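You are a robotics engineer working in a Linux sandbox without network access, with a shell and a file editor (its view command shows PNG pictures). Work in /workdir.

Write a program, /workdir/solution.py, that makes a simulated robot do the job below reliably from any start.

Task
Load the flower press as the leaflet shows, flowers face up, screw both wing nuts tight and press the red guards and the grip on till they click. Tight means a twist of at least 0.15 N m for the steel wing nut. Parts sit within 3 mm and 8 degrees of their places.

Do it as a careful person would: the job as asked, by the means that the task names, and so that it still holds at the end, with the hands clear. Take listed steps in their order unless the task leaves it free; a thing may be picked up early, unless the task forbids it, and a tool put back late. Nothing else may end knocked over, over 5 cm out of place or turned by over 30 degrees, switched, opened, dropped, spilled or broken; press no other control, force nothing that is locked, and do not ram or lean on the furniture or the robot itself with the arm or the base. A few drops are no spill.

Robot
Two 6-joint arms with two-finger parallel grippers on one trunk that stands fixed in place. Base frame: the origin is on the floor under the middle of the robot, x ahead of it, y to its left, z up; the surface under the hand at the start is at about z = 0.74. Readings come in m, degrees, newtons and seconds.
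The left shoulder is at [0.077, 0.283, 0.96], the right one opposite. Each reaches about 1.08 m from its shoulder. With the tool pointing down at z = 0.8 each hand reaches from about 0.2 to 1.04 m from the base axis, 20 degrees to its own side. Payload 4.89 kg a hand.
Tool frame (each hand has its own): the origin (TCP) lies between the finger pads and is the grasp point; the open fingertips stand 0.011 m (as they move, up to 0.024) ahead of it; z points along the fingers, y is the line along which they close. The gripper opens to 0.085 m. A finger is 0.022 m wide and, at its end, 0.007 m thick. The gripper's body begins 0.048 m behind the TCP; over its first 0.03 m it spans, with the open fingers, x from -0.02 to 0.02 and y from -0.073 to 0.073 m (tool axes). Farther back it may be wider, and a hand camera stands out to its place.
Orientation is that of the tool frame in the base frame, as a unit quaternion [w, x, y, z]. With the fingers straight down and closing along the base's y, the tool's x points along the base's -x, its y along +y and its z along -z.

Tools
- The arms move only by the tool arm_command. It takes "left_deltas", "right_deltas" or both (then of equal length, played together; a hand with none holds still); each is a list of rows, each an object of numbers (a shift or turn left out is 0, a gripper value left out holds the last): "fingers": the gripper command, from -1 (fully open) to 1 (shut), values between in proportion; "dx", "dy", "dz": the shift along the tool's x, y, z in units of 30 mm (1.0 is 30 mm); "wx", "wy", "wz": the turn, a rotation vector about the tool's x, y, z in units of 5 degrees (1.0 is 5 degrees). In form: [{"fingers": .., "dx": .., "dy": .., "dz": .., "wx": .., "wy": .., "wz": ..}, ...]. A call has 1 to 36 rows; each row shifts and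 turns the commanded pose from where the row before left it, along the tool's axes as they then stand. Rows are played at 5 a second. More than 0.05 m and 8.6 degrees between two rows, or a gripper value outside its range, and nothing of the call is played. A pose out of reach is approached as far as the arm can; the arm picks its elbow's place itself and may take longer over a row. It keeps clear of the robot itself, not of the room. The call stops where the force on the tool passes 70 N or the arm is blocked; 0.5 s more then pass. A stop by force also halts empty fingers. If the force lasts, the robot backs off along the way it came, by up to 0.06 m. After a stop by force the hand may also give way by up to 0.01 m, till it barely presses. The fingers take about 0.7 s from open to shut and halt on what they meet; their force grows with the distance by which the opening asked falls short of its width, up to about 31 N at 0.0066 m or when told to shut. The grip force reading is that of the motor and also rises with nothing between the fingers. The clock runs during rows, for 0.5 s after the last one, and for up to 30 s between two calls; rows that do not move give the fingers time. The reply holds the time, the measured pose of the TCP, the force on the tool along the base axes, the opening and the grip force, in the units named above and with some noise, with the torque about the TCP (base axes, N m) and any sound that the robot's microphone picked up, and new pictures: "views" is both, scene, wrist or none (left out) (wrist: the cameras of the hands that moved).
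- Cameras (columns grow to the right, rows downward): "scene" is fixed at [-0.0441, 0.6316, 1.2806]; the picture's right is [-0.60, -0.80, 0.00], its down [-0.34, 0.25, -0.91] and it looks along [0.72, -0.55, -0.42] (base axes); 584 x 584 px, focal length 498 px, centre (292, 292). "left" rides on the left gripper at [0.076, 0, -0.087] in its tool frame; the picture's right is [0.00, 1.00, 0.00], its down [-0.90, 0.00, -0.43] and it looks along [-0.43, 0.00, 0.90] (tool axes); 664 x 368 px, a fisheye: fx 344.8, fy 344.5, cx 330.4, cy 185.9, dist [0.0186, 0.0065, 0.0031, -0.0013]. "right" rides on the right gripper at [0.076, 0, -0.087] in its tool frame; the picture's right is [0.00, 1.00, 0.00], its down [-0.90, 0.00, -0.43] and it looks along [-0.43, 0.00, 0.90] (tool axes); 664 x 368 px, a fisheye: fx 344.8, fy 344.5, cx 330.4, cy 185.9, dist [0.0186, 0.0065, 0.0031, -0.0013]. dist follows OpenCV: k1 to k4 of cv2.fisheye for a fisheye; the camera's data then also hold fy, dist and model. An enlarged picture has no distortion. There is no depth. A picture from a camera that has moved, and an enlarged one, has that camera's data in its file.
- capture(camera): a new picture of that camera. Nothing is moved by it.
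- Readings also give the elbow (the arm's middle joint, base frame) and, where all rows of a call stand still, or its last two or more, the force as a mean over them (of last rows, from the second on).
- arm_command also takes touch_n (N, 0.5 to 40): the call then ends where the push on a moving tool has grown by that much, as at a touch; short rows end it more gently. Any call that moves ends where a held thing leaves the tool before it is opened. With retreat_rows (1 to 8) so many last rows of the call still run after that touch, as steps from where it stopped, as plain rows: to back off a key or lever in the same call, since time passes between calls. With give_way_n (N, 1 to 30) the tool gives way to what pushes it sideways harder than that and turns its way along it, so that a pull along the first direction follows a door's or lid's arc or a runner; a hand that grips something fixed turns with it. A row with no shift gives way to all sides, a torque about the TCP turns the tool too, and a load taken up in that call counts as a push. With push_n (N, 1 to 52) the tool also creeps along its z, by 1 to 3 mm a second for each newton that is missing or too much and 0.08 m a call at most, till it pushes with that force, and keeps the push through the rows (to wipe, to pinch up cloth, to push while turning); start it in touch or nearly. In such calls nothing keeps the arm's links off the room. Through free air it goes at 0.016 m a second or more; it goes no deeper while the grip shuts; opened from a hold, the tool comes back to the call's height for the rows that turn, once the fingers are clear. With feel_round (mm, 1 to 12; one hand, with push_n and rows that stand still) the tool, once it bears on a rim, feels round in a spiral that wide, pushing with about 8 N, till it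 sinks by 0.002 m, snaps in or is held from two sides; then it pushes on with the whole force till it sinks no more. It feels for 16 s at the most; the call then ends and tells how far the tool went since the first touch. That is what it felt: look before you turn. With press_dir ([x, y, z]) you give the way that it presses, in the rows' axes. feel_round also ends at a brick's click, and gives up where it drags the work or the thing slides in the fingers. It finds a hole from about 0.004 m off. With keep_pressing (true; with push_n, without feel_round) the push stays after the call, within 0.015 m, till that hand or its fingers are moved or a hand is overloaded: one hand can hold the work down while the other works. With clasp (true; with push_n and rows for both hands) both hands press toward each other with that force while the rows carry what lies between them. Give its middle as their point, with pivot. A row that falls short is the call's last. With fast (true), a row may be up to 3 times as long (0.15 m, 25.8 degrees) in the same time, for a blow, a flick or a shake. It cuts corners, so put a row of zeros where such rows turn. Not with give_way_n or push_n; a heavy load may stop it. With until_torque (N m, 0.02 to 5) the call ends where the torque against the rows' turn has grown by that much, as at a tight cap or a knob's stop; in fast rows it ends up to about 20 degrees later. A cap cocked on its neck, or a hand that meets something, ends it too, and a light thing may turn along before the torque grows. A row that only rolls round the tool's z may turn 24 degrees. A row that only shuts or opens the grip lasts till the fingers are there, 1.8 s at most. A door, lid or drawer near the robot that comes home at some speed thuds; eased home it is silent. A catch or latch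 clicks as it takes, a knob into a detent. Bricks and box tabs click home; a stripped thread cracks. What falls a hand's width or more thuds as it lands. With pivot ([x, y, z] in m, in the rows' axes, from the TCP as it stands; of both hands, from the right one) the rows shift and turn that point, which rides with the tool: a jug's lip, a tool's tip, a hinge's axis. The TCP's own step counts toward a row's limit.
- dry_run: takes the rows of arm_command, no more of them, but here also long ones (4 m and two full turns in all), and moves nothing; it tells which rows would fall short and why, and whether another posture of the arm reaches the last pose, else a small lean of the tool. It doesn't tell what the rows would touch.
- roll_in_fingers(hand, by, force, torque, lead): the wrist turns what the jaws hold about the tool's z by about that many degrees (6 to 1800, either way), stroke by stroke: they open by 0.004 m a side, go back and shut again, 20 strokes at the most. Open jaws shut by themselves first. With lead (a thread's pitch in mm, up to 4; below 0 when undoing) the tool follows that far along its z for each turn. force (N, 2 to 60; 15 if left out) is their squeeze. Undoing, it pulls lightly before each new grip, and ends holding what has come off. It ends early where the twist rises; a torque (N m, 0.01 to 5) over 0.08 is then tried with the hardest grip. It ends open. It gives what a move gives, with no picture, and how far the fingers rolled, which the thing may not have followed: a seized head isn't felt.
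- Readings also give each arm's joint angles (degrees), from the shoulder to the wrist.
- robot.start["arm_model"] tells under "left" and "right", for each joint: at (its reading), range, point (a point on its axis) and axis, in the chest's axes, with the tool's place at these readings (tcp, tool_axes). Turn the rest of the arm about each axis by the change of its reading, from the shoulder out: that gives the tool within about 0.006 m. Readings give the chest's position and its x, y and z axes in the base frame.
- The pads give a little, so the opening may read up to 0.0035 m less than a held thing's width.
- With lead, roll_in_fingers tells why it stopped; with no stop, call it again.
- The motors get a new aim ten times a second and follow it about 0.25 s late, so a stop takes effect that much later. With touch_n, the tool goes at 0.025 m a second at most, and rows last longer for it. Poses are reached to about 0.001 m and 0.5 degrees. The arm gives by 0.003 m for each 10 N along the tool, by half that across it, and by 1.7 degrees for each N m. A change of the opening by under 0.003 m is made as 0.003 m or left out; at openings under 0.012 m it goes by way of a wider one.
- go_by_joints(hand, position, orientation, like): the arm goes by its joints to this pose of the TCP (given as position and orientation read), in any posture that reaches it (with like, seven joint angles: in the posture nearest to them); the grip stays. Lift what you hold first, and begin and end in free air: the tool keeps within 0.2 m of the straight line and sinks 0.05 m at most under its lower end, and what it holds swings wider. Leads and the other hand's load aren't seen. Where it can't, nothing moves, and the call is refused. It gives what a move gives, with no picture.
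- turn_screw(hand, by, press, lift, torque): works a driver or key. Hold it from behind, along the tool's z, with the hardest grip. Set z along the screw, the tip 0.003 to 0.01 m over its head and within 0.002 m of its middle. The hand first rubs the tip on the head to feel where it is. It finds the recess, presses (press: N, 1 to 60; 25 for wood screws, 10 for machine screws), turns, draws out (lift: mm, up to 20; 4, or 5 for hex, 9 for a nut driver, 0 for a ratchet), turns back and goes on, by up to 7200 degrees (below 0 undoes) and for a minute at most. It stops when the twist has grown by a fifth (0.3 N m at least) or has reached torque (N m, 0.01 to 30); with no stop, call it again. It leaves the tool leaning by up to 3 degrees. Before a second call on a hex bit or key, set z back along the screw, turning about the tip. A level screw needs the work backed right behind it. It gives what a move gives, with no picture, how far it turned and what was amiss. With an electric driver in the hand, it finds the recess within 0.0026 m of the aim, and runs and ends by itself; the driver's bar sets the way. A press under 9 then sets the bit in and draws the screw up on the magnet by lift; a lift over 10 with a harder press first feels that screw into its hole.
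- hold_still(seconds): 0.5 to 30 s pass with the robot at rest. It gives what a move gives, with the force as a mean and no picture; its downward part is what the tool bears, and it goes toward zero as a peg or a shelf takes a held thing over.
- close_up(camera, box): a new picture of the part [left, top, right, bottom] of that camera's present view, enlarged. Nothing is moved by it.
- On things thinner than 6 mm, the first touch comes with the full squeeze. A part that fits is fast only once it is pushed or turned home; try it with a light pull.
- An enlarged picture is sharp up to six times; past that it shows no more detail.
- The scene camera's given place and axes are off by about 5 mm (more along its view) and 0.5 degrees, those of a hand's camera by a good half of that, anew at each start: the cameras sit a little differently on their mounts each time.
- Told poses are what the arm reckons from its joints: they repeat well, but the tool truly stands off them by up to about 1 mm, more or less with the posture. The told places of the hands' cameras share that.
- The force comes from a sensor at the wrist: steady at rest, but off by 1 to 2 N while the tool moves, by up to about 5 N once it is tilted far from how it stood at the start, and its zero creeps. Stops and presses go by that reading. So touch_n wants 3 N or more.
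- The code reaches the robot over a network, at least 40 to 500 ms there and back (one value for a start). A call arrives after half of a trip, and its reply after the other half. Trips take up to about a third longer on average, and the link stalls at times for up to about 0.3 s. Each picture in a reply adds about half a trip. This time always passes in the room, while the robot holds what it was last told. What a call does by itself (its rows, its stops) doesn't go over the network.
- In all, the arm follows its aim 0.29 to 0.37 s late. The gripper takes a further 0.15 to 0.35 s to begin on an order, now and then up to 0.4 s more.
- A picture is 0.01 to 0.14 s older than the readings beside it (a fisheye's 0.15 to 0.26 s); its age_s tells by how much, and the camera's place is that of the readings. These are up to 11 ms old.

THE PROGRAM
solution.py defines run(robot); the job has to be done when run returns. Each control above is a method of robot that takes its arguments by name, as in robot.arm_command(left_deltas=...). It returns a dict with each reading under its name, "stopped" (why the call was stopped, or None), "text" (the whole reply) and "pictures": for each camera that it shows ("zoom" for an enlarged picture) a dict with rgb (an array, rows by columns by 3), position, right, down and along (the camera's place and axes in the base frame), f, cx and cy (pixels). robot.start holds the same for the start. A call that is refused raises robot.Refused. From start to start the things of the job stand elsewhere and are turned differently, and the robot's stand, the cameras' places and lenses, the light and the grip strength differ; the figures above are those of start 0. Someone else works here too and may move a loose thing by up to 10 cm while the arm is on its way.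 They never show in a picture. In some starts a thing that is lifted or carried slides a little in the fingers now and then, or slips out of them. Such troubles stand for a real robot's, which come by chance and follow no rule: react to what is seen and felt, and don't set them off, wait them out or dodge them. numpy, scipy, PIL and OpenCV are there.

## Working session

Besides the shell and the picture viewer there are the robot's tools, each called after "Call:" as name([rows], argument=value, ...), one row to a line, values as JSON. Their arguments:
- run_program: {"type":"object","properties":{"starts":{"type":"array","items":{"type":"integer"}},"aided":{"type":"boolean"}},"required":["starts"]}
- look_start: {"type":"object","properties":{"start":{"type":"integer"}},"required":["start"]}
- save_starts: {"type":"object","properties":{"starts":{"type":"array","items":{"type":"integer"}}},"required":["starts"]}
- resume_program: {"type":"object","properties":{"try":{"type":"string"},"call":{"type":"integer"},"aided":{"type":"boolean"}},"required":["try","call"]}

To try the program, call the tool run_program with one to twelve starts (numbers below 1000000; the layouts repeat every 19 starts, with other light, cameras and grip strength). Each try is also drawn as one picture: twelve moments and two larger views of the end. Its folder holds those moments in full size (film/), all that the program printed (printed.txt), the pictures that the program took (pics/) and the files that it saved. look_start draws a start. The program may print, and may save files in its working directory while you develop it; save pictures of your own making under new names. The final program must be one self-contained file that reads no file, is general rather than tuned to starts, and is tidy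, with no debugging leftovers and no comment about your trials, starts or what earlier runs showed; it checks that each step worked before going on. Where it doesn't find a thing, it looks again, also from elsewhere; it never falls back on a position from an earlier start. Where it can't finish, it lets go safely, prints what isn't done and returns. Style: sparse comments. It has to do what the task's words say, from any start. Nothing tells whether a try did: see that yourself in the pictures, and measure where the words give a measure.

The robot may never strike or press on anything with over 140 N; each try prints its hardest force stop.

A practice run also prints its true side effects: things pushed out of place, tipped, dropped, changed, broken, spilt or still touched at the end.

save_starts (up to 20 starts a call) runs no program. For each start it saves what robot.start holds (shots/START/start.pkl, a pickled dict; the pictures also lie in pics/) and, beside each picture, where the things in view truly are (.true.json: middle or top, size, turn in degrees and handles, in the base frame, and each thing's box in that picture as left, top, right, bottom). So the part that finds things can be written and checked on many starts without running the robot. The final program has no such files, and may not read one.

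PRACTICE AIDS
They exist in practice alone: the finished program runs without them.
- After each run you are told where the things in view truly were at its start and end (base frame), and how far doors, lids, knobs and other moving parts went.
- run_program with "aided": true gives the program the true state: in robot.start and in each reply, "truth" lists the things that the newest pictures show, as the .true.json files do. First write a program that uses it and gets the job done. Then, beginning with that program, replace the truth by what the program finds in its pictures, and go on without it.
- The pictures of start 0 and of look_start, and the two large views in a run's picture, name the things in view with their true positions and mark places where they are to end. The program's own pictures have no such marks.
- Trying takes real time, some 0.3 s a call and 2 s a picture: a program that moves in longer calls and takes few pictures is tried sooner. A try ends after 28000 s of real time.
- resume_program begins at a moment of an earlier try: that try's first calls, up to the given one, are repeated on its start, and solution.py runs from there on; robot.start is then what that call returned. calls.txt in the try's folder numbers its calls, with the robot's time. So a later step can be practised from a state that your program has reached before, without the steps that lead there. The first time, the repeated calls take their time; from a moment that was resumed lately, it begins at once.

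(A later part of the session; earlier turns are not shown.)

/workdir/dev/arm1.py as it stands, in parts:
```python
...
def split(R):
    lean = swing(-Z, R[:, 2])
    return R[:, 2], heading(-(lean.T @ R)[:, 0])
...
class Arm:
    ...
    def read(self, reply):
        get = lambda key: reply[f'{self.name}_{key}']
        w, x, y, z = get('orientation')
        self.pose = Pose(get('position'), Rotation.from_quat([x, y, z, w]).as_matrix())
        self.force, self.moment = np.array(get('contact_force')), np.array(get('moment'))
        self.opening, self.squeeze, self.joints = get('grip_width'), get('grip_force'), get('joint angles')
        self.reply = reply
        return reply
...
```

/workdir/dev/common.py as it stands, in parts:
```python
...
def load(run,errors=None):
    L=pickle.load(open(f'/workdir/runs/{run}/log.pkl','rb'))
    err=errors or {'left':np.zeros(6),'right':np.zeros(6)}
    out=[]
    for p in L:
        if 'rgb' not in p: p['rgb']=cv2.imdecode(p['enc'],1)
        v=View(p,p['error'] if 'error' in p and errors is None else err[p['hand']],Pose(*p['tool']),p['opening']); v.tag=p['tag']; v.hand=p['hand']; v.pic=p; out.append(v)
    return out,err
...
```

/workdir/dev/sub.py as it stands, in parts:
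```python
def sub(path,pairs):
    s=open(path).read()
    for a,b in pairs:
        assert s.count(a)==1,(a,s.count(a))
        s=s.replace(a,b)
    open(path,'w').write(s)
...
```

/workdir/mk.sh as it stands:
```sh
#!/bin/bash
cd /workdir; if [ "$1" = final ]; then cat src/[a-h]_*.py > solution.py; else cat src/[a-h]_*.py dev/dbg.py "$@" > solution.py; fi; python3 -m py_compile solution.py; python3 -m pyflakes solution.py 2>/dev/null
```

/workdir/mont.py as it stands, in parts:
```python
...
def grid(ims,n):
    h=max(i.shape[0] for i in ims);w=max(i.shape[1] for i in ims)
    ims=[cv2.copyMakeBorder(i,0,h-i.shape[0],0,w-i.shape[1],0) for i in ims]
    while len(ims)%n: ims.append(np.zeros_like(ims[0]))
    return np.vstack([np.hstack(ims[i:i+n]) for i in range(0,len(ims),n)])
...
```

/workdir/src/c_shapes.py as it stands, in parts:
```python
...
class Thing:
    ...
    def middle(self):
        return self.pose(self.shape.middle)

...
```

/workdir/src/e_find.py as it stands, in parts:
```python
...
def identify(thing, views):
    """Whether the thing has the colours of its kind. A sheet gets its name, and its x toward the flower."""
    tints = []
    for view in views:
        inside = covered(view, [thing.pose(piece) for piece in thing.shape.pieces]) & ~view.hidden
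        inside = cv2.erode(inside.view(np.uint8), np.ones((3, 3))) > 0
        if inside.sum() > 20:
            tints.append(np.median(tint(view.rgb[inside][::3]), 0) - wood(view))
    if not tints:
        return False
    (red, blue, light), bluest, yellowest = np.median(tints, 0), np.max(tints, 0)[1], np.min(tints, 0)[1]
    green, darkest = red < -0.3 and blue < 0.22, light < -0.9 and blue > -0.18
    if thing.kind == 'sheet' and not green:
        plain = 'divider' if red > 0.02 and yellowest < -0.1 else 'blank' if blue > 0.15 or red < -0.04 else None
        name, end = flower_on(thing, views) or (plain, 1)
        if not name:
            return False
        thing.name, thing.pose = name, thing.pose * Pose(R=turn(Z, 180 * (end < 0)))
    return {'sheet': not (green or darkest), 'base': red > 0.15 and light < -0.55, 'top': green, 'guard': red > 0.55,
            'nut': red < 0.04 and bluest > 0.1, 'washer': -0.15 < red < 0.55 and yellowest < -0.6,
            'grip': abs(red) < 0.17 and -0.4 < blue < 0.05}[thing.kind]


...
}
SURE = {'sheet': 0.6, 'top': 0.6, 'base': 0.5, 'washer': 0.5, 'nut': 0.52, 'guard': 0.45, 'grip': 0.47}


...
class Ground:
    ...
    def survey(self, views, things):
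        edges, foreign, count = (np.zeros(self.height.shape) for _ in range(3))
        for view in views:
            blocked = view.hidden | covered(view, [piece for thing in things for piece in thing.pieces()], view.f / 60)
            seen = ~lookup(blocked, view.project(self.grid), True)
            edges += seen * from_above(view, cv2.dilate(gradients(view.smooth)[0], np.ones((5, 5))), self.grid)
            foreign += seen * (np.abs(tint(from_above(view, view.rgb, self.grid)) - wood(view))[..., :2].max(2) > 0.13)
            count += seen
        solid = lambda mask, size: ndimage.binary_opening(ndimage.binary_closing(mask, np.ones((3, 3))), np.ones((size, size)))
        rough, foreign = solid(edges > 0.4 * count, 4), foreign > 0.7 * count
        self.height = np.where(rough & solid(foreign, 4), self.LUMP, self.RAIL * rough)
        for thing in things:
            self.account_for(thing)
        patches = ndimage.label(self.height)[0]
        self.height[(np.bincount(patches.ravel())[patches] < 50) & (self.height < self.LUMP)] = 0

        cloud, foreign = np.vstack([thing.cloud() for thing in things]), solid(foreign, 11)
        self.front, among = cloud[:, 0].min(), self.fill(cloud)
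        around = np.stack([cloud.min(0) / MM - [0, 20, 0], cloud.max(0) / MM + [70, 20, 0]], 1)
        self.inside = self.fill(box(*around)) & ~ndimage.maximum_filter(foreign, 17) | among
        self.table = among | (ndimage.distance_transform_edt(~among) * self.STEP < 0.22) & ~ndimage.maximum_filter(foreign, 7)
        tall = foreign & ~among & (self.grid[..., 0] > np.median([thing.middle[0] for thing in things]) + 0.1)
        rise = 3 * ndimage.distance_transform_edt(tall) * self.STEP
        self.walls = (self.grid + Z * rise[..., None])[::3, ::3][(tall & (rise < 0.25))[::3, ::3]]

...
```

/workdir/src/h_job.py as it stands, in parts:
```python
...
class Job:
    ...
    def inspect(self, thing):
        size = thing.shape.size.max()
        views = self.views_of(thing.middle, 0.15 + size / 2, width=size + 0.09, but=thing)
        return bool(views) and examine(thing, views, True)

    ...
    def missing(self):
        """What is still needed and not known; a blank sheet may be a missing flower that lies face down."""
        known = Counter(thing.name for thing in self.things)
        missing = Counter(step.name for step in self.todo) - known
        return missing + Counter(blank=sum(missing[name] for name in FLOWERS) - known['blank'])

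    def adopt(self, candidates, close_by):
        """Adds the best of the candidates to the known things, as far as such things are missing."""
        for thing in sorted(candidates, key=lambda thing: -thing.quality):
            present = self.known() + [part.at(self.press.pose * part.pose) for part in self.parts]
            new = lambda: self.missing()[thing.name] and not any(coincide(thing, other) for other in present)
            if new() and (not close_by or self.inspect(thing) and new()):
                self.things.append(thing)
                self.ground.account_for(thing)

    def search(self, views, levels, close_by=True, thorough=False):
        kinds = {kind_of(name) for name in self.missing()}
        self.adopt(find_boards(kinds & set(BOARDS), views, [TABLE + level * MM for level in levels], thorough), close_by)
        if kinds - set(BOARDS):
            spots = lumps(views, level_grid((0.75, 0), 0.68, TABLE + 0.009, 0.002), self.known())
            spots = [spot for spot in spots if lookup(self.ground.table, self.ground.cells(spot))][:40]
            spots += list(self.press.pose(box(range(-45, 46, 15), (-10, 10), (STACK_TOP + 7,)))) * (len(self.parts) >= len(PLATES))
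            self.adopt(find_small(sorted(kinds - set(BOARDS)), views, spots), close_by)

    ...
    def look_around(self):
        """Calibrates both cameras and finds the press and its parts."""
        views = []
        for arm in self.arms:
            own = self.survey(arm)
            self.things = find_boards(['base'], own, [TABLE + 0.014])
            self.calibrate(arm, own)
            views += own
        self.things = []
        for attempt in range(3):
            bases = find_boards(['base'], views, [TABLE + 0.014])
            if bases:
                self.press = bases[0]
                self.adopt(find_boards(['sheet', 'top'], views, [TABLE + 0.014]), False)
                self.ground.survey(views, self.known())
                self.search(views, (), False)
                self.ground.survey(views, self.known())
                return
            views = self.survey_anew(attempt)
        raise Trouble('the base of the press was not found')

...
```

```bash
cd /workdir; cat src/f_arm.py src/g_plan.py
```

```text
# ---------------------------------------------------------------- one arm

SHOULDER = np.array([0.06, 0.42, 0.96])
LONGEST, ROLL_RANGE = 0.805, 163


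class Trouble(Exception):
    """A step did not work; the job looks again and goes on from what it sees."""


class GiveUp(Exception):
    """The job cannot be finished."""


def lean_and_yaw(R):
    return R[:, 2], heading(-(swing(-Z, R[:, 2]).T @ R)[:, 0])


def vantage(point, distance, yaw, tilt):
    """The tool pose from which the camera sees the point just clear of the fingers."""
    R = downward(yaw, tilt)
    return Pose(point - distance * R @ CAMERA_MOUNT.R @ turn(X, 8) @ Z - R @ CAMERA_MOUNT.p, R)


class Arm:
    def __init__(self, robot, name):
        self.robot, self.name = robot, name
        self.side = 1 if name == 'left' else -1
        self.shoulder = SHOULDER * [1, self.side, 1]
        self.rest = Pose([0.5, 0.5 * self.side, 1.0], downward())
        self.lens = robot.start['pictures'][name]
        self.camera_error, self.bias = np.zeros(6), np.zeros(3)
        self.load, self.clicked = None, False
        self.read(robot.start)
        self.aim = self.pose

    def read(self, reply):
        get = lambda key: reply[f'{self.name}_{key}']
        w, x, y, z = get('orientation')
        self.pose = Pose(get('position') + self.bias, Rotation.from_quat([x, y, z, w]).as_matrix())
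        self.force, self.moment, self.opening = get('contact_force'), get('moment'), get('grip_width')
        self.clicked |= any(line.startswith('heard') and ('snap' in line or 'click' in line)
                            for line in reply.get('text', '').split('\n'))
        self.reply = reply

    @property
    def carried(self):
        return self.load.at(self.pose * self.load.pose)

    def wrist(self, pose):
        """The wrist's middle, the way out from the shoulder, and the way of the wrist's first link."""
        z = pose.R[:, 2]
        middle = pose.p - 0.242 * z
        x, y, _ = middle - self.shoulder
        azimuth = np.arctan2(y, x) + self.side * np.arcsin(min(1, 0.134 / np.hypot(x, y)))
        out = np.array([np.cos(azimuth), np.sin(azimuth), 0])
        link = (z @ out) * Z - z[2] * out
        return middle, out, link / np.sqrt(link @ link)

    def posture(self, pose):
        """How far the arm is stretched, the wrist's roll and the arm's heading at this pose."""
        middle, out, link = self.wrist(pose)
        span, (x, y, _) = middle - 0.1 * link - self.shoulder, link @ pose.R
        return np.hypot(span @ out, span[2]), heading((-x, y)), heading(out)

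    def joints(self, pose):
        """Middles of balls of 6 cm radius that cover the wrist and the forearm's end."""
        middle, out, link = self.wrist(pose)
        bend = middle - 0.1 * link
        forearm = bend + 0.127 * self.side * np.cross(Z, out)
        return np.array([middle + 0.07 * pose.R[:, 2], middle, bend, (bend + forearm) / 2, forearm,
                         forearm - 0.1 * out, forearm - 0.2 * out])

    def cloud(self):
        hand = [self.pose(box(*b)) for b in gripper_boxes(self.opening)]
        return np.vstack(hand + [joint + 0.06 * unit(box(*[(-1, 0, 1)] * 3)) for joint in self.joints(self.pose)])

    def strain(self, pose, reserve=0.0):
        """The cost of standing at this pose; infinite where the arm cannot."""
        (stretch, roll, _), across = self.posture(pose), -pose.p[1] * self.side
        if not 0.25 < stretch < LONGEST - reserve or abs(roll) > ROLL_RANGE or across > 0.22:
            return np.inf
        return 10 * max(0, stretch - 0.76) + abs(roll) / 400 + 2 * max(0, across)

    def drawn_in(self, pose):
        stretch, _, azimuth = self.posture(pose)
        return pose.shifted(turn(Z, azimuth) @ X * 1.1 * min(0, LONGEST + 0.005 - stretch))

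    def path(self, start, goal, step=0.04, degrees=8):
        """Poses along a straight line, turning the way that the wrist's range allows."""
        ends = []
        for pose in (start, goal):
            lean, yaw = lean_and_yaw(pose.R)
            _, roll, azimuth = self.posture(pose)
            ends.append((lean, azimuth - roll + wrap(yaw - azimuth + roll)))
        (lean0, yaw0), (lean1, yaw1) = ends
        leaning = angle(lean0, lean1)
        spin = np.hypot(leaning, abs(yaw1 - yaw0) + leaning * angle(lean0, -Z) / 100)
        count = int(np.ceil(max(np.linalg.norm(goal.p - start.p) / step, spin / degrees, 1e-6)))
        return [Pose(start.p + t * (goal.p - start.p),
                     swing(-Z, turn(np.cross(lean0, lean1), t * leaning) @ lean0) @ downward(yaw0 + t * (yaw1 - yaw0)))
                for t in np.arange(1, count + 1) / count]

    def follow(self, poses, opening=None, still=1, **options):
        """Plays the poses as rows. Tells whether the arm stopped early."""
        rows, first, poses = [], self.aim, list(poses)
        poses += poses[-1:] * still
        for a, b in zip([self.aim] + poses, poses):
            d = a.inverse() * b
            values = np.concatenate([d.p / 0.03, np.degrees(Rotation.from_matrix(d.R).as_rotvec()) / 5])
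            rows.append(dict(zip(('dx', 'dy', 'dz', 'wx', 'wy', 'wz'), np.round(values, 6).tolist())))
        if opening is not None:
            rows[0]['fingers'] = float(np.clip(1 - 2 * opening / 0.085, -1, 1))
        for i in range(0, len(rows), 36):
            self.read(self.robot.arm_command(**{self.name + '_deltas': rows[i:i + 36]}, **options))
            if self.reply['stopped']:
                break
        stopped = bool(self.reply['stopped'])
        self.aim = self.pose if stopped or 'push_n' in options else poses[-1]
        if stopped and 'touch_n' in options:
            near = min(poses, key=lambda pose: np.linalg.norm(pose.p - self.pose.p))
            way = unit(poses[-1].p - first.p)
            self.aim = near.shifted(way * (way @ (self.pose.p - near.p)))
        if self.load and ('left the tool' in str(self.reply['stopped']) or self.opening < 0.004):
            raise Trouble(f'the {self.load.name} slipped out')
        return stopped

    def move(self, goal):
        return self.follow(self.path(self.aim, goal))

    def feel(self, goal, newtons=4, slow=0.012):
        """Goes toward the goal, the last part slowly. Tells whether it touched something."""
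        way = goal.p - self.aim.p
        near = goal.shifted(-unit(way) * min(slow, np.linalg.norm(way)))
        return self.follow(self.path(self.aim, near, 0.005) + self.path(near, goal, 0.0015), touch_n=newtons)

    def push(self, newtons, poses=None, **options):
        """Presses straight down, at rest or along these poses."""
        down = (self.aim.R.T @ -Z).tolist()
        return self.follow(poses or [self.aim] * 5, push_n=newtons, press_dir=down, **options)

    def turning(self, degrees, about, step=5):
        """Poses of a clockwise turn about the upright through this point."""
        turns = np.linspace(0, degrees, int(np.ceil(abs(degrees) / step)) + 1)[1:]
        return [Pose(about, turn(-Z, t)) * Pose(-about) * self.aim for t in turns]

    def settle(self, goal):
        """Moves to the goal and corrects what the arm misses it by."""
        for tolerance in (0.45, 0.55, 0.65, 0.75, 0.85, 1.5):
            if self.move(goal):
                break
            spin = np.degrees(Rotation.from_matrix(goal.R.T @ self.pose.R).as_rotvec())
            shift = self.pose.p - goal.p
            shifted = max(np.hypot(*shift[:2]), abs(shift[2]) / 1.5) > tolerance * MM
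            turned = max(abs(spin[2]) * 2, np.hypot(*spin[:2])) > tolerance
            if not (shifted or turned):
                return
            self.aim = Pose(self.pose.p if shifted else goal.p, self.pose.R if turned else goal.R)
        raise Trouble(f'the {self.name} hand does not come to its place')

    def grip(self, opening):
        self.load = None
        self.follow([self.aim], opening, still=0)
        return self.opening

    def look(self, at=None, width=1.0):
        """An enlarged picture about this point, some width metres across."""
        centre, half = np.array([332.0, 184.0]), 184
        camera = self.pose * CAMERA_MOUNT
        if at is not None:
            lens = View(dict(self.lens, position=camera.p, **dict(zip(('right', 'down', 'along'), camera.R.T))), self.camera_error)
            half = int(np.clip(lens.f * width / 2 / np.linalg.norm(at - camera.p), 56, 184))
            centre = np.clip(lens.project(at), half, [664 - half, 368 - half]).round()
        reply = self.robot.close_up(camera=self.name, box=[int(v) for v in (*(centre - half), *(centre + half))])
        picture = reply['pictures']['zoom']
        offset = picture['position'] - camera.p
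        self.bias, self.pose, self.aim = self.bias + offset, self.pose.shifted(offset), self.aim.shifted(offset)
        return prepare(View(picture, self.camera_error, self.pose, self.opening))


# ---------------------------------------------------------------- planning (gaps and depths in mm)

Hold = namedtuple('Hold', 'width z deepest least lean drop')
HOLDS = {'sheet': Hold(45, 2, 9.5, 0.5, 36, 25), 'top': Hold(48, 6, 6, 0, 36, 25), 'base': Hold(56, 10, 7, 0, 0, 0),
         'washer': Hold(24, 2.5, 5.5, 0.7, 36, 7), 'nut': Hold(38, 13, 7, 3, 4, 3), 'guard': Hold(14, 9, 5, 1, 25, 3),
         'grip': Hold(28, 26, 7, 2, 56, 3)}
LEANS = (0, 10, -10, 20, -20, 35, -35, 45, -45, 55, -55)
SPARE = 10
NOTHING = np.zeros((0, 3))
STANDOFF = Pose(-Z * 0.04)

Grasp = namedtuple('Grasp', 'cost held depth')
Place = namedtuple('Place', 'cost pose rise lean drop spin above', defaults=(0, 0))
Move = namedtuple('Move', 'cost arm grasp place drop')


def height_of(pose, boxes):
    return (pose.p[2] - TABLE) / MM + (boxes * pose.R[2][:, None]).min(2).sum(1).min()


def bounds(shape):
    return np.array([np.stack([piece.min(0), piece.max(0)], 1) for piece in shape.pieces + shape.screens]) / MM


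class Space:
    """Obstacles as points; rails and unknown lumps, which fingers had better avoid; and grasps that have failed."""

    def __init__(self, clouds, rails=NOTHING, lumps=NOTHING, failed=()):
        self.known, self.rails, self.lumps, self.failed = np.vstack(clouds), rails, lumps, failed
        self.points = np.vstack([self.known, lumps])

    def gap(self, pose, boxes, points=None):
        points = self.points if points is None else points
        local = pose.inverse()(points[points[:, 2] > TABLE + (height_of(pose, boxes) - 25) * MM]) / MM
        local = local[((local > boxes.min((0, 2)) - 25) & (local < boxes.max((0, 2)) + 25)).all(1)]
        outside = np.maximum(np.maximum(boxes[:, None, :, 0] - local, local - boxes[:, None, :, 1]), 0)
        return np.sqrt((outside ** 2).sum(2).min(initial=625))

    def room(self, arm, tool, opening):
        """The gap between the arm and anything else; beyond the fingers 6 mm more are kept."""
        fingers, joints = finger_boxes(opening), arm.joints(tool)
        near = self.points[self.points[:, 2] > joints[:, 2].min() - 0.09]
        wrist = min(joints[:, 2].min() - TABLE, cdist(joints, near).min(initial=1)) / MM - 60
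        body = min(self.gap(tool, BODY), height_of(tool, BODY), wrist)
        return min(body - 6, self.gap(tool, fingers, self.known), height_of(tool, fingers) + 4)

    def free(self, arm, tool, opening, margin):
        if arm.load:
            pose, boxes = tool * arm.load.pose, bounds(arm.load.shape)
            if min(self.gap(pose, boxes), height_of(pose, boxes) - 12) < margin:
                return False
        return self.room(arm, tool, opening) >= margin and height_of(tool, gripper_boxes(opening)) >= margin + 12

    def route(self, arm, goal, opening):
        """Three legs of poses that go up, across and down, no higher than is needed."""
        start = arm.aim
        for margin in (12, 4):
            for floor in min(start.p[2], goal.p[2]) + np.arange(0, 0.3, 0.02):
                over = [arm.drawn_in(pose.shifted(Z * max(0, floor - pose.p[2]))) for pose in (start, goal)]
                across = [arm.drawn_in(pose) for pose in over[:1] + arm.path(*over, step=0.02)]
                if all(self.free(arm, pose, opening, margin) for pose in across):
                    legs = [arm.path(start, over[0]), map(arm.drawn_in, arm.path(*over, 0.036)), arm.path(over[1], goal)]
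                    return [leg + leg[-1:] for leg in map(list, legs)]
        raise Trouble(f'the {arm.name} hand finds no free way')


def closing_axes(thing):
    length, side, axis = thing.pose.R.T
    if thing.kind in BOARDS:
        level = unit(np.cross(Z, length)) * np.sign(axis[2])
        return [side] + [unit(side + level), level] * bool(angle(side, level) > 4)
    if thing.kind == 'nut':
        return [length]
    if abs(axis[2]) > 0.98:
        return [without(turn(Z, yaw) @ X, axis) for yaw in range(0, 180, 15)]
    return [turn(axis, degrees) @ unit(np.cross(axis, Z)) for degrees in (0, -12, 12)]


def pad_point(depth, down, width):
    """The middle of the line across the pad that lies this far above its lowest corner."""
    x = np.sign(down[0]) * (11 - min(22, depth / max(abs(down[0]), 1e-6)) / 2)
    back = (depth + max(0, depth - 22 * abs(down[0]))) / down[2] / 2
    return np.array([x * MM, 0, finger_reach(width * MM) - back * MM])


def grasps(thing):
    """Ways to take a thing, each with the thing's pose in the tool frame."""
    hold, (length, _, axis), board = HOLDS[thing.kind], thing.pose.R.T, thing.kind in BOARDS
    up = axis if board or thing.kind == 'washer' else Z
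    fingers = finger_boxes((hold.width + SPARE) * MM)
    for y, flip, lean in itertools.product(closing_axes(thing), (1, -1), LEANS):
        R = axes(y * flip, turn(y, lean) @ without(-up, y))
        down, uneven = R.T @ without(-up, y), hold.width / 2 * abs(y @ up) * board
        for rank, offset in enumerate((10, -10, 30, -30, 50, -50) if board else (0,)):
            contact = thing.pose(Z * hold.z * MM) - length * np.sign(length @ R[:, 0]) * offset * MM
            tool = lambda depth: Pose(contact - R @ pad_point(depth + uneven, down, hold.width), R)
            deepest = hold.deepest - max(0, 0.7 - height_of(tool(hold.deepest), fingers))
            for depth in {deepest, min(deepest, hold.least + 2.7)} if deepest >= hold.least else ():
                cost = (abs(lean) + angle(R[:, 2], -Z)) / 50 + 0.15 * rank + 0.1 * uneven + 0.2 * (hold.deepest - depth)
                for shift in (0, -3, 3):
                    yield Grasp(cost + abs(shift) / 6, Pose(Y * shift * MM) * tool(depth).inverse() * thing.pose, depth)


def place_strain(arm, place, held):
    tool = place.pose * held.inverse()
    if tool.p[2] < place.above or angle(tool.R[:, 2], -Z) > place.lean or arm.posture(tool)[1] + place.spin > ROLL_RANGE:
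        return np.inf
    return place.cost + arm.strain(tool) + arm.strain(tool.shifted(Z * place.rise)) / 2


def release_height(arm, place, held, width, space):
    """How far above its place the thing has to be let go for the hand to stay clear, or None."""
    def clear(drop):
        tool = place.pose.shifted(Z * drop * MM) * held.inverse()
        return height_of(tool, gripper_boxes(width * MM)) > 0 and all(
            space.room(arm, tool, opening * MM) >= 1 for opening in (width + SPARE, width))

    return next(filter(clear, range(place.drop + 1))) if clear(place.drop) else None


def failures(thing, tools):
    """Those of the failed grasps that were aimed at this thing."""
    return [tool for tool in tools
            if (np.abs(thing.pose.inverse()(tool(Z * 0.018)) - thing.shape.middle) < thing.shape.size / 2 + 0.015).all()]


def plan(arms, thing, places, before, after):
    """The cheapest way to bring the thing to one of the places, or None. The spaces are with and without it."""
    width, best = HOLDS[thing.kind].width, Move(np.inf, None, None, None, None)
    failed = failures(thing, before.failed)
    if len(failed) > 4:
        return None
    uprights = {tuple(place.pose.R[2].round(3)) for place in places}
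    picks = [(grasp.cost + arm.strain(tool) + arm.strain((tool * STANDOFF).shifted(Z * 0.01)) / 2, arm, grasp, tool)
             for grasp in grasps(thing) if any(angle(grasp.held.R @ up, -Z) <= places[0].lean for up in uprights)
             for tool in [thing.pose * grasp.held.inverse()] for arm in arms]
    for cost, arm, grasp, tool in sorted(picks, key=lambda pick: pick[0]):
        if cost + min(place.cost for place in places) >= best.cost:
            break
        room, hand = before.room(arm, tool, (width + SPARE) * MM), gripper_boxes((width + SPARE) * MM)
        if room < 1 or (bumps := before.gap(tool, hand, before.lumps) < 1) and failed:
            continue
        cost += 0.3 * max(0, 4 - room) + 0.3 * (before.gap(tool, hand, before.rails) < 2) + 2 * bumps
        cost += 1.5 * sum(apart(tool.p, p.p) < 0.012 and angle(tool.R[:, 2], p.R[:, 2]) < 8 and
                          abs(tool.R[:, 1] @ p.R[:, 1]) > 0.93 for p in failed)
        held = Pose(-Y * grasp.held(thing.shape.middle)[1]) * grasp.held
        options = [(cost + place_strain(arm, place, held), place) for place in places if cost + place.cost < best.cost]
        for total, place in sorted(options, key=lambda option: option[0])[:60]:
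            drop = release_height(arm, place, held, width, after) if total < best.cost else None
            if drop is not None and total + 0.06 * drop < best.cost:
                best = Move(total + 0.06 * drop, arm, grasp, place, drop)
    return best if best.arm else None


def over_press(press, x, height, R=downward()):
    return Pose(press.pose([x * MM, 0, height * MM]), R)


@cache
def stop_poses(end):
    """Costs and poses of shut fingers beside this end of the stack, on the side to which tightening turns it."""
    found, gap = [], Space([skin(slab(157, 48.5, STACK_TOP, 2)) + Z, SHAPES['base'].cloud + Z]).gap
    for lean, bearing, roll in itertools.product((25, 35, 45), range(-25, 126, 25), range(0, 360, 45)):
        z = turn(Z, -bearing) @ turn(Y, lean * end) @ -Z
        tool = Pose(np.array([65 * end, -30 * end, 48]) * MM - z * finger_reach(0), axes(without(Y, z), z) @ turn(Z, roll))
        while gap(tool.shifted(Z), gripper_boxes(0)) < 1.5:
            tool = tool.shifted(-Y * end * MM)
        slack = abs(tool(Z * finger_reach(0))[1]) / MM - 33
        found.append(((abs(lean - 35) + abs(bearing - 50) / 2) / 40 + slack / 6, tool))
    return found


def teams(arms, press, x, space, reserve=0.0):
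    """Ways to tighten the nut at x, best first: the turning arm, the other arm and its pose as a stop."""
    found, low, high = [], over_press(press, x, 95), over_press(press, x, 140)
    rings = [(56, z) for z in range(70, 340, 10)] + [(100, z) for z in range(163, 215, 10)]
    swept = Space([lathe(*rings) + press.pose([x * MM, 0, 0])])
    for (cost, stop), (worker, helper) in itertools.product(stop_poses(-np.sign(x)), (arms, arms[::-1])):
        stop = press.pose * stop
        cost += worker.strain(high, reserve) + helper.strain(stop, reserve) + helper.strain(stop * STANDOFF, reserve)
        if cost < np.inf:
            gap = min(cdist(helper.joints(stop), worker.joints(low)).min() / MM - 120, 2 * swept.room(helper, stop, 0) + 20)
            found += [(cost + max(0, 60 - gap) / 15, worker, helper, stop)] * bool(gap > 30)
    return (team[1:] for team in sorted(found, key=lambda team: team[0]) if space.room(team[2], team[3], 0) >= 1)


def handy(arms, press, reserve=0.0):
    """Whether both hands reach the press's middle, and one of them each stud from straight above."""
    reaches = lambda arm, *where: arm.strain(over_press(press, *where), reserve) < np.inf
    leaning = [turn(press.pose.R[:, 1], lean) @ downward() for lean in (0, 20, -20)]
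    return (all(any(reaches(arm, x, 152) for arm in arms) for x in (-STUD_X, 0, STUD_X)) and
            all(any(reaches(arm, 0, 135, R) for R in leaning) for arm in arms))
```

```bash
cd /workdir; cat > dev/s4.py <<'E'
import pickle,numpy as np
np.set_printoptions(precision=2,suppress=True,linewidth=200)
R=pickle.load(open('/workdir/data/small2.pkl','rb'))
for kind in ('washer','nut','guard','grip'):
    A=[r for r in R if r['kind']==kind and len(r['tints'])]
    for r in A:
        t=r['tints']; r['f']=np.r_[np.median(t,0),t[:,1].max(),t[:,1].min()]
    T={}
    for r in A:
        if r['near']==kind and r['d']<.006:
            k=(r['run'],tuple((r['m'][:2]/.03).round()))
            k=next((kk for kk in T if kk[0]==r['run'] and np.linalg.norm(T[kk]['m']-r['m'])<.012),k)
            if k not in T or T[k]['q']<r['q']: T[k]=r
    T=list(T.values()); F=np.array([r['f'] for r in T])
    print('==',kind,len(T),'of',len({r['run'] for r in R}),'runs; q',np.percentile([r['q'] for r in T],(0,2,10,50,100)))
    for i,n in enumerate('red blue light bluest yellowest'.split()): print('  ',n,np.percentile(F[:,i],(0,2,10,50,90,98,100)))
    for r in T:
        if not r['ok']: print('   MISS',r['run'],r['m'],'q%.2f'%r['q'],r['f'],r['nv'])
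    Fa=sorted([r for r in A if not(r['near']==kind and r['d']<.025)],key=lambda r:-r['q'])
    print('  false n',len(Fa),'ok',sum(r['ok'] for r in Fa),'q pct',np.percentile([r['q'] for r in Fa],(50,90,99,100)))
    for r in [r for r in Fa if r['ok']][:8]: print('   FALSEOK',r['run'],r['m'],'q%.2f'%r['q'],r['f'],r['near'],'%.3f'%r['d'],r['table'],r['nv'])
    for r in [r for r in Fa if not r['ok']][:7]: print('   false',r['run'],r['m'],'q%.2f'%r['q'],r['f'],r['near'],'%.3f'%r['d'],r['table'],r['nv'])
print('rank of true', np.percentile([r['i'] for r in R if r['near']==r['kind'] and r['d']<.006 and np.linalg.norm(r['spot'][:2]-r['m'][:2])<.008],(50,90,99,100)))
E
python3 dev/s4.py
```

```text
== washer 68 of 36 runs; q [0.65 0.67 0.73 0.8  0.88]
   red [-0.02 -0.02  0.    0.18  0.25  0.33  0.43]
   blue [-1.21 -1.2  -1.19 -1.1  -0.68 -0.53 -0.38]
   light [-0.94 -0.82 -0.53 -0.28  0.08  0.16  0.23]
   bluest [-1.19 -1.18 -1.17 -0.89  0.    0.09  0.15]
   yellowest [-1.25 -1.24 -1.22 -1.14 -1.04 -0.76 -0.64]
  false n 1418 ok 2 q pct [0.44 0.54 0.7  0.81]
   FALSEOK 047_start5 [0.68 0.32 0.75] q0.81 [ 0.04 -1.12  0.02  0.02 -1.18] washer 0.093 True 3
   FALSEOK data_start12 [0.64 0.31 0.75] q0.70 [ 0.22 -1.1  -0.35 -0.04 -1.18] sheet 0.126 True 3
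   false data_start6 [0.85 0.37 0.75] q0.79 [ 0.27 -0.2  -0.91 -0.17 -0.2 ] sheet 0.024 True 3
   false data_start7 [ 0.81 -0.34  0.76] q0.78 [ 0.08 -0.04 -0.37  0.02 -0.07] sheet 0.038 True 3
   false data_start2 [ 0.81 -0.34  0.76] q0.77 [ 0.18 -0.11 -0.47  0.   -0.17] sheet 0.031 True 3
   false data_start6 [0.86 0.44 0.75] q0.76 [ 0.22 -0.14 -1.03 -0.08 -0.15] sheet 0.027 True 3
   false data_start12 [ 0.76 -0.49  0.75] q0.75 [ 0.2  -0.05 -0.81 -0.01 -0.11] sheet 0.034 True 3
   false 047_start5 [0.85 0.39 0.75] q0.72 [ 0.25 -0.16 -1.3  -0.05 -0.24] sheet 0.024 True 3
   false data_start5 [0.85 0.39 0.75] q0.72 [ 0.27 -0.13 -1.19 -0.08 -0.16] sheet 0.025 True 3
== nut 72 of 36 runs; q [0.59 0.62 0.65 0.72 0.81]
   red [-0.19 -0.15 -0.13 -0.09 -0.07 -0.06 -0.05]
   blue [0.13 0.14 0.19 0.24 0.28 0.32 0.34]
   light [-0.37 -0.35 -0.21  0.01  0.17  0.22  0.28]
   bluest [0.22 0.23 0.24 0.27 0.32 0.36 0.4 ]
   yellowest [-0.07  0.04  0.1   0.19  0.24  0.29  0.31]
  false n 1424 ok 0 q pct [0.36 0.43 0.47 0.53]
   false data_start8 [0.59 0.11 0.75] q0.53 [ 0.75  0.15 -0.75  0.21 -0.03] guard 0.000 True 3
   false data_start17 [ 0.92 -0.44  0.75] q0.51 [ 0.12 -0.13 -0.44 -0.08 -0.18] sheet 0.043 True 2
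   false data_start2 [ 0.87 -0.35  0.75] q0.50 [ 0.12 -0.11 -0.43 -0.02 -0.15] sheet 0.067 True 3
   false data_start6 [ 0.87 -0.35  0.75] q0.49 [ 0.11 -0.1  -0.25  0.01 -0.19] sheet 0.042 True 3
   false data_start2 [0.87 0.23 0.75] q0.48 [-0.03  0.01  0.02  0.05 -0.02] sheet 0.076 True 3
   false 048_start9 [0.75 0.5  0.75] q0.48 [ 0.01 -0.06 -0.12  0.01 -0.06] sheet 0.053 True 3
   false data_start16 [ 0.77 -0.39  0.75] q0.48 [ 0.02  0.02 -0.23  0.06 -0.04] sheet 0.055 True 3
== guard 70 of 36 runs; q [0.61 0.64 0.65 0.71 0.86]
   red [0.68 0.85 0.96 1.08 1.16 1.19 1.2 ]
   blue [0.07 0.1  0.15 0.21 0.25 0.27 0.32]
   light [-1.51 -1.46 -1.3  -1.21 -1.07 -0.91 -0.77]
   bluest [0.16 0.17 0.19 0.23 0.28 0.32 0.32]
   yellowest [-0.03  0.03  0.09  0.17  0.23  0.26  0.32]
  false n 1424 ok 2 q pct [0.46 0.54 0.62 0.8 ]
   FALSEOK data_start16 [0.56 0.3  0.75] q0.80 [ 1.03  0.21 -1.16  0.23  0.03] washer 0.070 True 3
   FALSEOK 048_start16 [0.56 0.3  0.75] q0.73 [ 0.8   0.24 -0.8   0.29  0.15] washer 0.071 False 3
   false data_start12 [ 0.74 -0.49  0.75] q0.66 [-0.02  0.05 -0.01  0.1  -0.01] sheet 0.051 True 3
   false 043_start6 [ 0.6  -0.68  0.75] q0.65 [-0.04  0.13 -0.33  0.13  0.13] sheet 0.332 False 1
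   false data_start7 [ 0.87 -0.13  0.75] q0.65 [ 0.02 -0.07 -0.21  0.01 -0.12] grip 0.012 True 3
   false data_start4 [ 0.79 -0.45  0.75] q0.64 [-0.    0.   -0.02  0.08 -0.04] sheet 0.042 True 3
   false 047_start7 [ 0.61 -0.68  0.75] q0.64 [ 0.04  0.08 -0.8   0.08  0.08] nut 0.323 False 1
   false data_start10 [0.69 0.52 0.75] q0.63 [ 0.   -0.02 -0.13  0.01 -0.05] washer 0.021 True 2
   false data_start1 [0.82 0.39 0.75] q0.63 [-0.   -0.03 -0.01  0.04 -0.04] sheet 0.064 True 3
== grip 32 of 36 runs; q [0.37 0.42 0.51 0.61 0.69]
   red [-0.04 -0.02 -0.01  0.02  0.06  0.11  0.16]
   blue [-0.26 -0.23 -0.2  -0.08 -0.02 -0.01 -0.  ]
   light [-0.42 -0.22 -0.09 -0.01  0.03  0.05  0.08]
   bluest [-0.14 -0.14 -0.11 -0.04 -0.    0.03  0.04]
   yellowest [-0.34 -0.31 -0.26 -0.12 -0.06 -0.04 -0.04]
   MISS 047_start7 [ 0.86 -0.14  0.75] q0.37 [ 0.06 -0.22 -0.1  -0.04 -0.26] 3
   MISS data_start7 [ 0.86 -0.14  0.75] q0.44 [ 0.02 -0.11 -0.1  -0.04 -0.13] 3
  false n 1463 ok 7 q pct [0.35 0.43 0.5  0.6 ]
   FALSEOK data_start7 [ 0.7  -0.09  0.75] q0.57 [-0.   -0.05 -0.   -0.03 -0.06] top 0.131 True 3
   FALSEOK data_start16 [0.58 0.16 0.75] q0.56 [-0.02  0.    0.06  0.01  0.  ] sheet 0.151 True 2
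   FALSEOK 047_start7 [ 0.7  -0.09  0.76] q0.50 [ 0.05 -0.17 -0.05 -0.17 -0.22] top 0.134 True 3
   FALSEOK data_start8 [0.69 0.16 0.75] q0.50 [ 0.02 -0.03 -0.08  0.04 -0.09] sheet 0.061 True 3
   FALSEOK 047_start12 [ 0.83 -0.5   0.76] q0.49 [ 0.16 -0.2  -0.46 -0.09 -0.24] sheet 0.064 True 3
   FALSEOK data_start6 [ 0.62 -0.65  0.76] q0.48 [ 0.03 -0.05 -0.42 -0.05 -0.05] sheet 0.298 False 2
   FALSEOK data_start9 [0.74 0.51 0.75] q0.47 [ 0.09 -0.07 -0.32 -0.04 -0.11] sheet 0.060 True 3
   false data_start16 [0.49 0.65 0.76] q0.60 [-0.03  0.16 -0.13  0.16  0.16] guard 0.242 False 1
   false data_start13 [0.49 0.65 0.76] q0.60 [-0.06  0.16  0.05  0.16  0.16] washer 0.237 False 1
   false data_start15 [0.47 0.65 0.76] q0.58 [-0.06  0.2   0.04  0.2   0.2 ] washer 0.234 False 1
   false 048_start16 [0.58 0.16 0.75] q0.55 [-0.05  0.13  0.16  0.13  0.07] sheet 0.150 True 3
   false data_start9 [ 0.5  -0.65  0.76] q0.55 [-0.05  0.09 -0.22  0.09  0.09] sheet 0.460 False 1
   false 043_start13 [0.49 0.65 0.76] q0.54 [-0.04  0.16 -0.03  0.16  0.16] washer 0.236 False 1
   false data_start17 [ 0.93 -0.46  0.76] q0.51 [ 0.2  -0.22 -0.44 -0.18 -0.26] sheet 0.058 True 2
rank of true [ 3.   11.   16.07 18.  ]
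```

```bash
cd /workdir; for k in grip nut guard washer; do echo $k; grep -h "= inspect .* $k(" runs/04*/log.txt runs/039*/log.txt | sed -E 's/.*inspect (True|False).*q([0-9.]+)/\1 \2/' | sort | uniq -c | awk '{printf "%s%s x%s, ", substr($2,1,1),$3,$1}'; echo; done; grep -h "grip(" runs/047_start7/log.txt | head; grep "inspect False" runs/04*/log.txt | cut -c1-150; grep -h "see_part \(nut\|grip\|guard\|washer\)" runs/04*/log.txt | sed -E 's/.*see_part ([a-z]+).*q([0-9.]+)/\1 \2/' | sort | awk '{if($1!=p){printf "\n%s ",$1; p=$1}; printf "%s ",$2}' | cut -c1-300
```

```text
grip
F0.18 x1, F0.42 x1, T0.48 x1, T0.51 x1, T0.63 x1, T0.65 x1, T0.67 x1, T0.68 x2, T0.69 x5, T0.70 x4, T0.71 x6, T0.72 x8, T0.73 x1, T0.74 x4, T0.75 x3, T0.76 x2, 
nut
F0.16 x1, F0.17 x1, F0.18 x1, F0.74 x1, T0.59 x1, T0.60 x1, T0.61 x1, T0.63 x3, T0.64 x2, T0.65 x8, T0.66 x6, T0.67 x7, T0.68 x8, T0.69 x9, T0.70 x11, T0.71 x13, T0.72 x14, T0.73 x10, T0.74 x8, T0.75 x2, T0.76 x4, T0.77 x2, T0.78 x2, T0.79 x2, T0.80 x1, 
guard
F0.18 x1, T0.48 x1, T0.66 x1, T0.69 x2, T0.70 x11, T0.71 x8, T0.72 x12, T0.73 x6, T0.74 x2, T0.75 x1, 
washer
F0.49 x1, T0.71 x1, T0.73 x1, T0.74 x1, T0.75 x1, T0.76 x5, T0.77 x3, T0.78 x3, T0.79 x8, T0.80 x7, T0.81 x5, T0.82 x7, T0.83 x2, T0.84 x1, T0.88 x1, T0.89 x1, T0.90 x1, 
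      grip(697.1 -86.5 775.8 y0.2 t173.4) q0.49 
2139.2 #818   = inspect True grip(714.9 -90.6 743.7 y-108.3 t66.1) q0.74
2139.2 #818   > take grip(714.9 -90.6 743.7 y-108.3 t66.1) q0.74 Move[right c1.2 d7.0 drop0 to(772.1 71.2 797.5 y128.0 t0.0)]
2154.8 #823   = took grip(21.3 -0.0 33.5 y85.7 t124.6) q0.74 tool (687.9 -86.3 772.4 y158 t14.7) w 0.0281
2174.3 #833    = release grip(774.0 72.8 794.4 y129.3 t0.6) q0.74 rel (-0.2 0.4 54.6 y-164.9 t0.6) tool (759.4 64.0 830.2 y32 t57.2)
2189.9 #838   = see_part grip(0.9 0.1 55.0 y-168.2 t0.0) q0.70
2216.9 #851   = see_part grip(0.1 -1.0 54.3 y-2.2 t0.0) q0.72
runs/043_start0/log.txt: 255.5 #98     = inspect False divider(807.7 341.1 746.8 y3.8 t5.1) q0.77
runs/043_start0/log.txt: 266.5 #102     = inspect False divider(791.8 43.9 757.2 y54.7 t3.8) q0.74
runs/043_start0/log.txt: 276.7 #106     = inspect False divider(787.2 294.1 787.2 y2.4 t23.3) q0.29
runs/043_start0/log.txt: 398.3 #148     = inspect False divider(807.9 340.8 746.9 y3.7 t5.2) q0.77
runs/043_start0/log.txt: 409.8 #152     = inspect False divider(790.9 43.9 759.4 y54.6 t0.6) q0.73
runs/043_start0/log.txt: 493.3 #185     = inspect False divider(790.3 43.3 759.3 y54.6 t0.4) q0.78
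runs/043_start0/log.txt: 606.7 #224     = inspect False divider(807.9 341.0 746.7 y3.7 t5.0) q0.78
runs/043_start0/log.txt: 617.2 #228     = inspect False divider(785.5 293.5 789.9 y3.8 t8.5) q0.28
runs/043_start0/log.txt: 628.2 #232     = inspect False divider(791.5 43.5 764.9 y55.3 t4.6) q0.70
runs/043_start0/log.txt: 707.3 #265     = inspect False divider(791.3 43.1 764.6 y55.4 t4.5) q0.73
runs/043_start0/log.txt: 815.4 #303     = inspect False divider(807.8 341.0 746.8 y3.7 t5.1) q0.77
runs/043_start0/log.txt: 826.5 #307     = inspect False divider(792.0 42.9 768.9 y54.7 t4.4) q0.68
runs/043_start0/log.txt:1081.0 #401    = inspect False divider(807.9 340.8 746.8 y3.7 t5.1) q0.79
runs/043_start0/log.txt:1092.3 #405    = inspect False divider(791.9 42.9 769.1 y54.6 t4.8) q0.67
runs/043_start0/log.txt:1185.5 #438    = inspect False divider(791.5 42.6 768.8 y54.7 t5.0) q0.70
runs/043_start0/log.txt:1283.6 #472    = inspect False divider(791.7 42.5 767.2 y54.7 t0.2) q0.66
runs/043_start0/log.txt:1383.8 #507    = inspect False divider(807.9 341.0 746.8 y3.7 t5.2) q0.79
runs/043_start0/log.txt:1393.7 #511    = inspect False divider(960.3 455.2 746.0 y90.3 t13.3) q0.53
runs/043_start0/log.txt:1485.0 #544    = inspect False divider(785.4 36.3 772.1 y55.6 t7.5) q0.52
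runs/043_start6/log.txt: 607.6 #247   = inspect False purple(815.5 -417.3 744.4 y-1.7 t11.3) q0.30
runs/043_start9/log.txt:1506.8 #551   = inspect False divider(761.9 87.2 761.8 y88.3 t77.8) q0.12
runs/043_start9/log.txt:1623.5 #587   = inspect False divider(758.7 93.2 762.0 y99.0 t49.3) q0.51
runs/044_start2/log.txt:1080.5 #463    = inspect False blank(712.2 -639.8 784.8 y0.2 t87.6) q0.44
runs/046_start10/log.txt: 286.1 #126   = inspect False pink(730.8 -181.7 822.8 y-88.4 t80.8) q0.41
runs/046_start10/log.txt: 365.5 #157   = inspect False blank(705.0 -43.7 807.9 y90.4 t36.9) q0.34
runs/046_start4/log.txt: 339.8 #149   = inspect False pink(926.5 -55.8 794.9 y89.5 t43.5) q0.40
runs/046_start4/log.txt: 427.8 #175   = inspect False blank(932.6 -110.3 757.0 y89.3 t44.2) q0.41
runs/046_start4/log.txt: 526.6 #207   = inspect False blank(961.5 7.2 820.0 y-136.4 t85.2) q0.26
runs/047_start12/log.txt: 593.5 #264   = inspect False divider(810.2 379.0 764.0 y177.6 t40.7) q0.26
runs/047_start15/log.txt:1193.1 #504   = inspect False nut(565.9 -456.8 753.4 y-94.4 t99.7) q0.17
runs/047_start3/log.txt:1156.4 #633   = inspect False divider(677.1 412.9 754.6 y-1.8 t30.0) q0.52
runs/047_start5/log.txt:1755.2 #719   = inspect False grip(723.1 109.2 740.8 y0.1 t4.4) q0.18
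runs/048_start1/log.txt:1152.8 #559     = inspect False nut(638.6 -146.2 751.0 y108.1 t119.0) q0.74
runs/048_start17/log.txt: 261.7 #106  = inspect False grip(931.5 -23.4 751.1 y102.7 t82.9) q0.42
runs/048_start18/log.txt:1396.6 #593   = inspect False nut(562.2 -144.0 755.6 y63.1 t114.6) q0.16
runs/048_start2/log.txt: 206.3 #85  = inspect False guard(711.9 93.4 747.0 y102.2 t86.9) q0.18

grip 0.59 0.59 0.62 0.65 0.65 0.67 0.68 0.68 0.69 0.69 0.70 0.70 0.70 0.71 0.71 0.71 0.71 0.72 0.72 0.74 0.77 0.77 
guard 0.63 0.63 0.64 0.65 0.65 0.66 0.68 0.68 0.68 0.69 0.69 0.69 0.69 0.69 0.69 0.69 0.69 0.70 0.70 0.70 0.71 0.71 0.71 0.71 0.71 0.71 0.71 0.72 0.72 0.72 0.72 0.72 0.73 0.73 0.73 0.73 0.73 0.74 0.74 0.74 0.74 0.75 0.75 0.76 0.77 0.77 
nut 0.59 0.59 0.59 0.59 0.60 0.60 0.60 0.60 0.61 0.61 0.61 0.62 0.62 0.62 0.63 0.63 0.63 0.63 0.63 0.63 0.63 0.64 0.64 0.64 0.65 0.65 0.65 0.65 0.65 0.65 0.65 0.65 0.66 0.66 0.66 0.67 0.67 0.67 0.67 0.67 0.67 0.67 0.68 0.68 0.69 0.69 0.69 0.70 0.71 0.71 0.71 0.72 0.72 0.73 0.73 0.74 0.74 
washer 0.61 0.62 0.63 0.63 0.63 0.63 0.65 0.65 0.66 0.66 0.66 0.66 0.66 0.66 0.66 0.67 0.67 0.67 0.68 0.68 0.68 0.69 0.69 0.69 0.70 0.70 0.71 0.73 
```

```bash
cd /workdir; grep -A3 -E "inspect True (grip|guard).*q0\.[45]" runs/04*/log.txt runs/039*/log.txt | cut -c1-210; grep -E "inspect True (divider|pink|yellow|blue|purple|top|blank).*q0\.[456]" runs/04*/log.txt runs/039*/log.txt | cut -c1-150
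```

```text
runs/043_start9/log.txt:1312.7 #484    = inspect True grip(695.2 124.1 748.8 y86.0 t77.2) q0.48
runs/043_start9/log.txt-1312.7 #484    > take grip(695.2 124.1 748.8 y86.0 t77.2) q0.48 Move[left c1.6 d7.0 drop0 to(667.2 197.9 748.7 y146.0 t77.2)]
runs/043_start9/log.txt-1319.2 #487     ~ take fit [v186] q0.75 d [-0.11  0.25 -0.16] rot [ 0.1  0.1 -1.8]
runs/043_start9/log.txt-1325.9 #489    = took grip(25.4 -0.0 23.2 y92.7 t102.9) q0.48 tool (720.1 118.8 771.3 y-3 t12.2) w 0.0275
--
runs/048_start17/log.txt: 363.6 #155     = inspect True grip(931.8 -22.5 747.5 y98.8 t74.5) q0.51
runs/048_start17/log.txt- 363.6 #155    = things missing {}
runs/048_start17/log.txt- 380.6 #160    ~ examine best_of [v64,v65] q0.81 d [ 0.46  0.21 -0.87] rot [-2.7 -0.7 -0. ]
runs/048_start17/log.txt- 380.6 #160   = inspect True divider(876.0 88.5 749.3 y8.1 t3.2) q0.81
--
runs/039_start11/log.txt:1572.4 #669   = inspect True guard(645.0 -140.6 745.5 y136.4 t91.2) q0.48
runs/039_start11/log.txt-1572.4 #669   = detour Move[right c2.1 d4.4 drop0 to(695.2 -93.7 747.0 y-90.0 t90.0)]
runs/039_start11/log.txt-1572.4 #669   > take guard(645.0 -140.6 745.5 y136.4 t91.2) q0.48 Move[right c2.1 d4.4 drop0 to(695.2 -93.7 747.0 y-90.0 t90.0)]
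runs/039_start11/log.txt-1577.2 #672    ~ take fit [v169] q0.61 d [-1.    0.26  0.02] rot [ 0.1 -0.1  0.1]
runs/047_start3/log.txt:1139.5 #624   = inspect True divider(675.8 409.0 754.3 y-1.5 t8.1) q0.67
```

```bash
cd /workdir; cat dev/sub.py; cat > /tmp/ed.py <<'E'
exec(open('/workdir/dev/sub.py').read())
sub('/workdir/src/e_find.py',[
("""'top': green, 'guard': red > 0.55,
            'nut': red < 0.04 and bluest > 0.1, 'washer': -0.15 < red < 0.55 and yellowest < -0.6,
            'grip': abs(red) < 0.17 and -0.4 < blue < 0.05}[thing.kind]""",
"""'top': green,
            'guard': red > 0.5 and blue > -0.2, 'nut': red < 0.1 and bluest > -0.08,
            'washer': -0.15 < red < 0.55 and yellowest < -0.5, 'grip': abs(red) < 0.2 and -0.45 < blue < 0.2}[thing.kind]"""),
("""'guard': 0.45, 'grip': 0.47}
""","""'guard': 0.45, 'grip': 0.45}
PLAIN = 0.57
"""),
("""        self.table = among | (ndimage.distance_transform_edt(~among) * self.STEP < 0.22) & ~ndimage.maximum_filter(foreign, 7)
        tall = foreign & ~among & (self.grid[..., 0] > np.median([thing.middle[0] for thing in things]) + 0.1)
""","""        tall = foreign & ~among & (self.grid[..., 0] > np.median([thing.middle[0] for thing in things]) + 0.1)
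        self.table = (ndimage.distance_transform_edt(~among) * self.STEP < 0.24) & ~tall
"""),
])
sub('/workdir/src/h_job.py',[
('''    def adopt(self, candidates, close_by):
        """Adds the best of the candidates to the known things, as far as such things are missing."""
        for thing in sorted(candidates, key=lambda thing: -thing.quality):
''','''    def adopt(self, candidates, close_by=True, least=0.0):
        """Adds the best of the candidates to the known things, as far as such things are missing."""
        for thing in sorted(candidates, key=lambda thing: -thing.quality):
'''),
("self.inspect(thing) and new()):","self.inspect(thing) and thing.quality > least and new()):"),
("def search(self, views, levels, close_by=True, thorough=False):","def search(self, views, levels, thorough=False):"),
("for level in levels], thorough), close_by)","for level in levels], thorough))"),
("views, spots), close_by)","views, spots), least=0 if thorough else PLAIN)"),
("self.search(views, (), False)","self.search(views, ())"),
])
E
python3 /tmp/ed.py; ./mk.sh; grep -n "search(" src/h_job.py
```

```text
def sub(path,pairs):
    s=open(path).read()
    for a,b in pairs:
        assert s.count(a)==1,(a,s.count(a))
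        s=s.replace(a,b)
    open(path,'w').write(s)
def between(path,a,b,new):
    s=open(path).read(); i=s.index(a); j=s.index(b,i+1)
    open(path,'w').write(s[:i]+new+s[j:])
128:    def search(self, views, levels, thorough=False):
169:                self.search(views, ())
184:        self.search(views, (14, 36, 60, 95) if apart(point, self.press.middle) < 0.2 else (14,), thorough=True)
186:            self.search(self.survey_anew(0), (14,))
205:                self.search(self.survey_anew(attempt + 1), (14, 50), thorough=attempt > 1)
```

```bash
cd /workdir; df -h /workdir | tail -1; free -m
```

```text
/dev/vda        252G  2.4G   79G   3% /
               total        used        free      shared  buff/cache   available
Mem:            3984         316        3457          13         430        3667
Swap:              0           0           0
```

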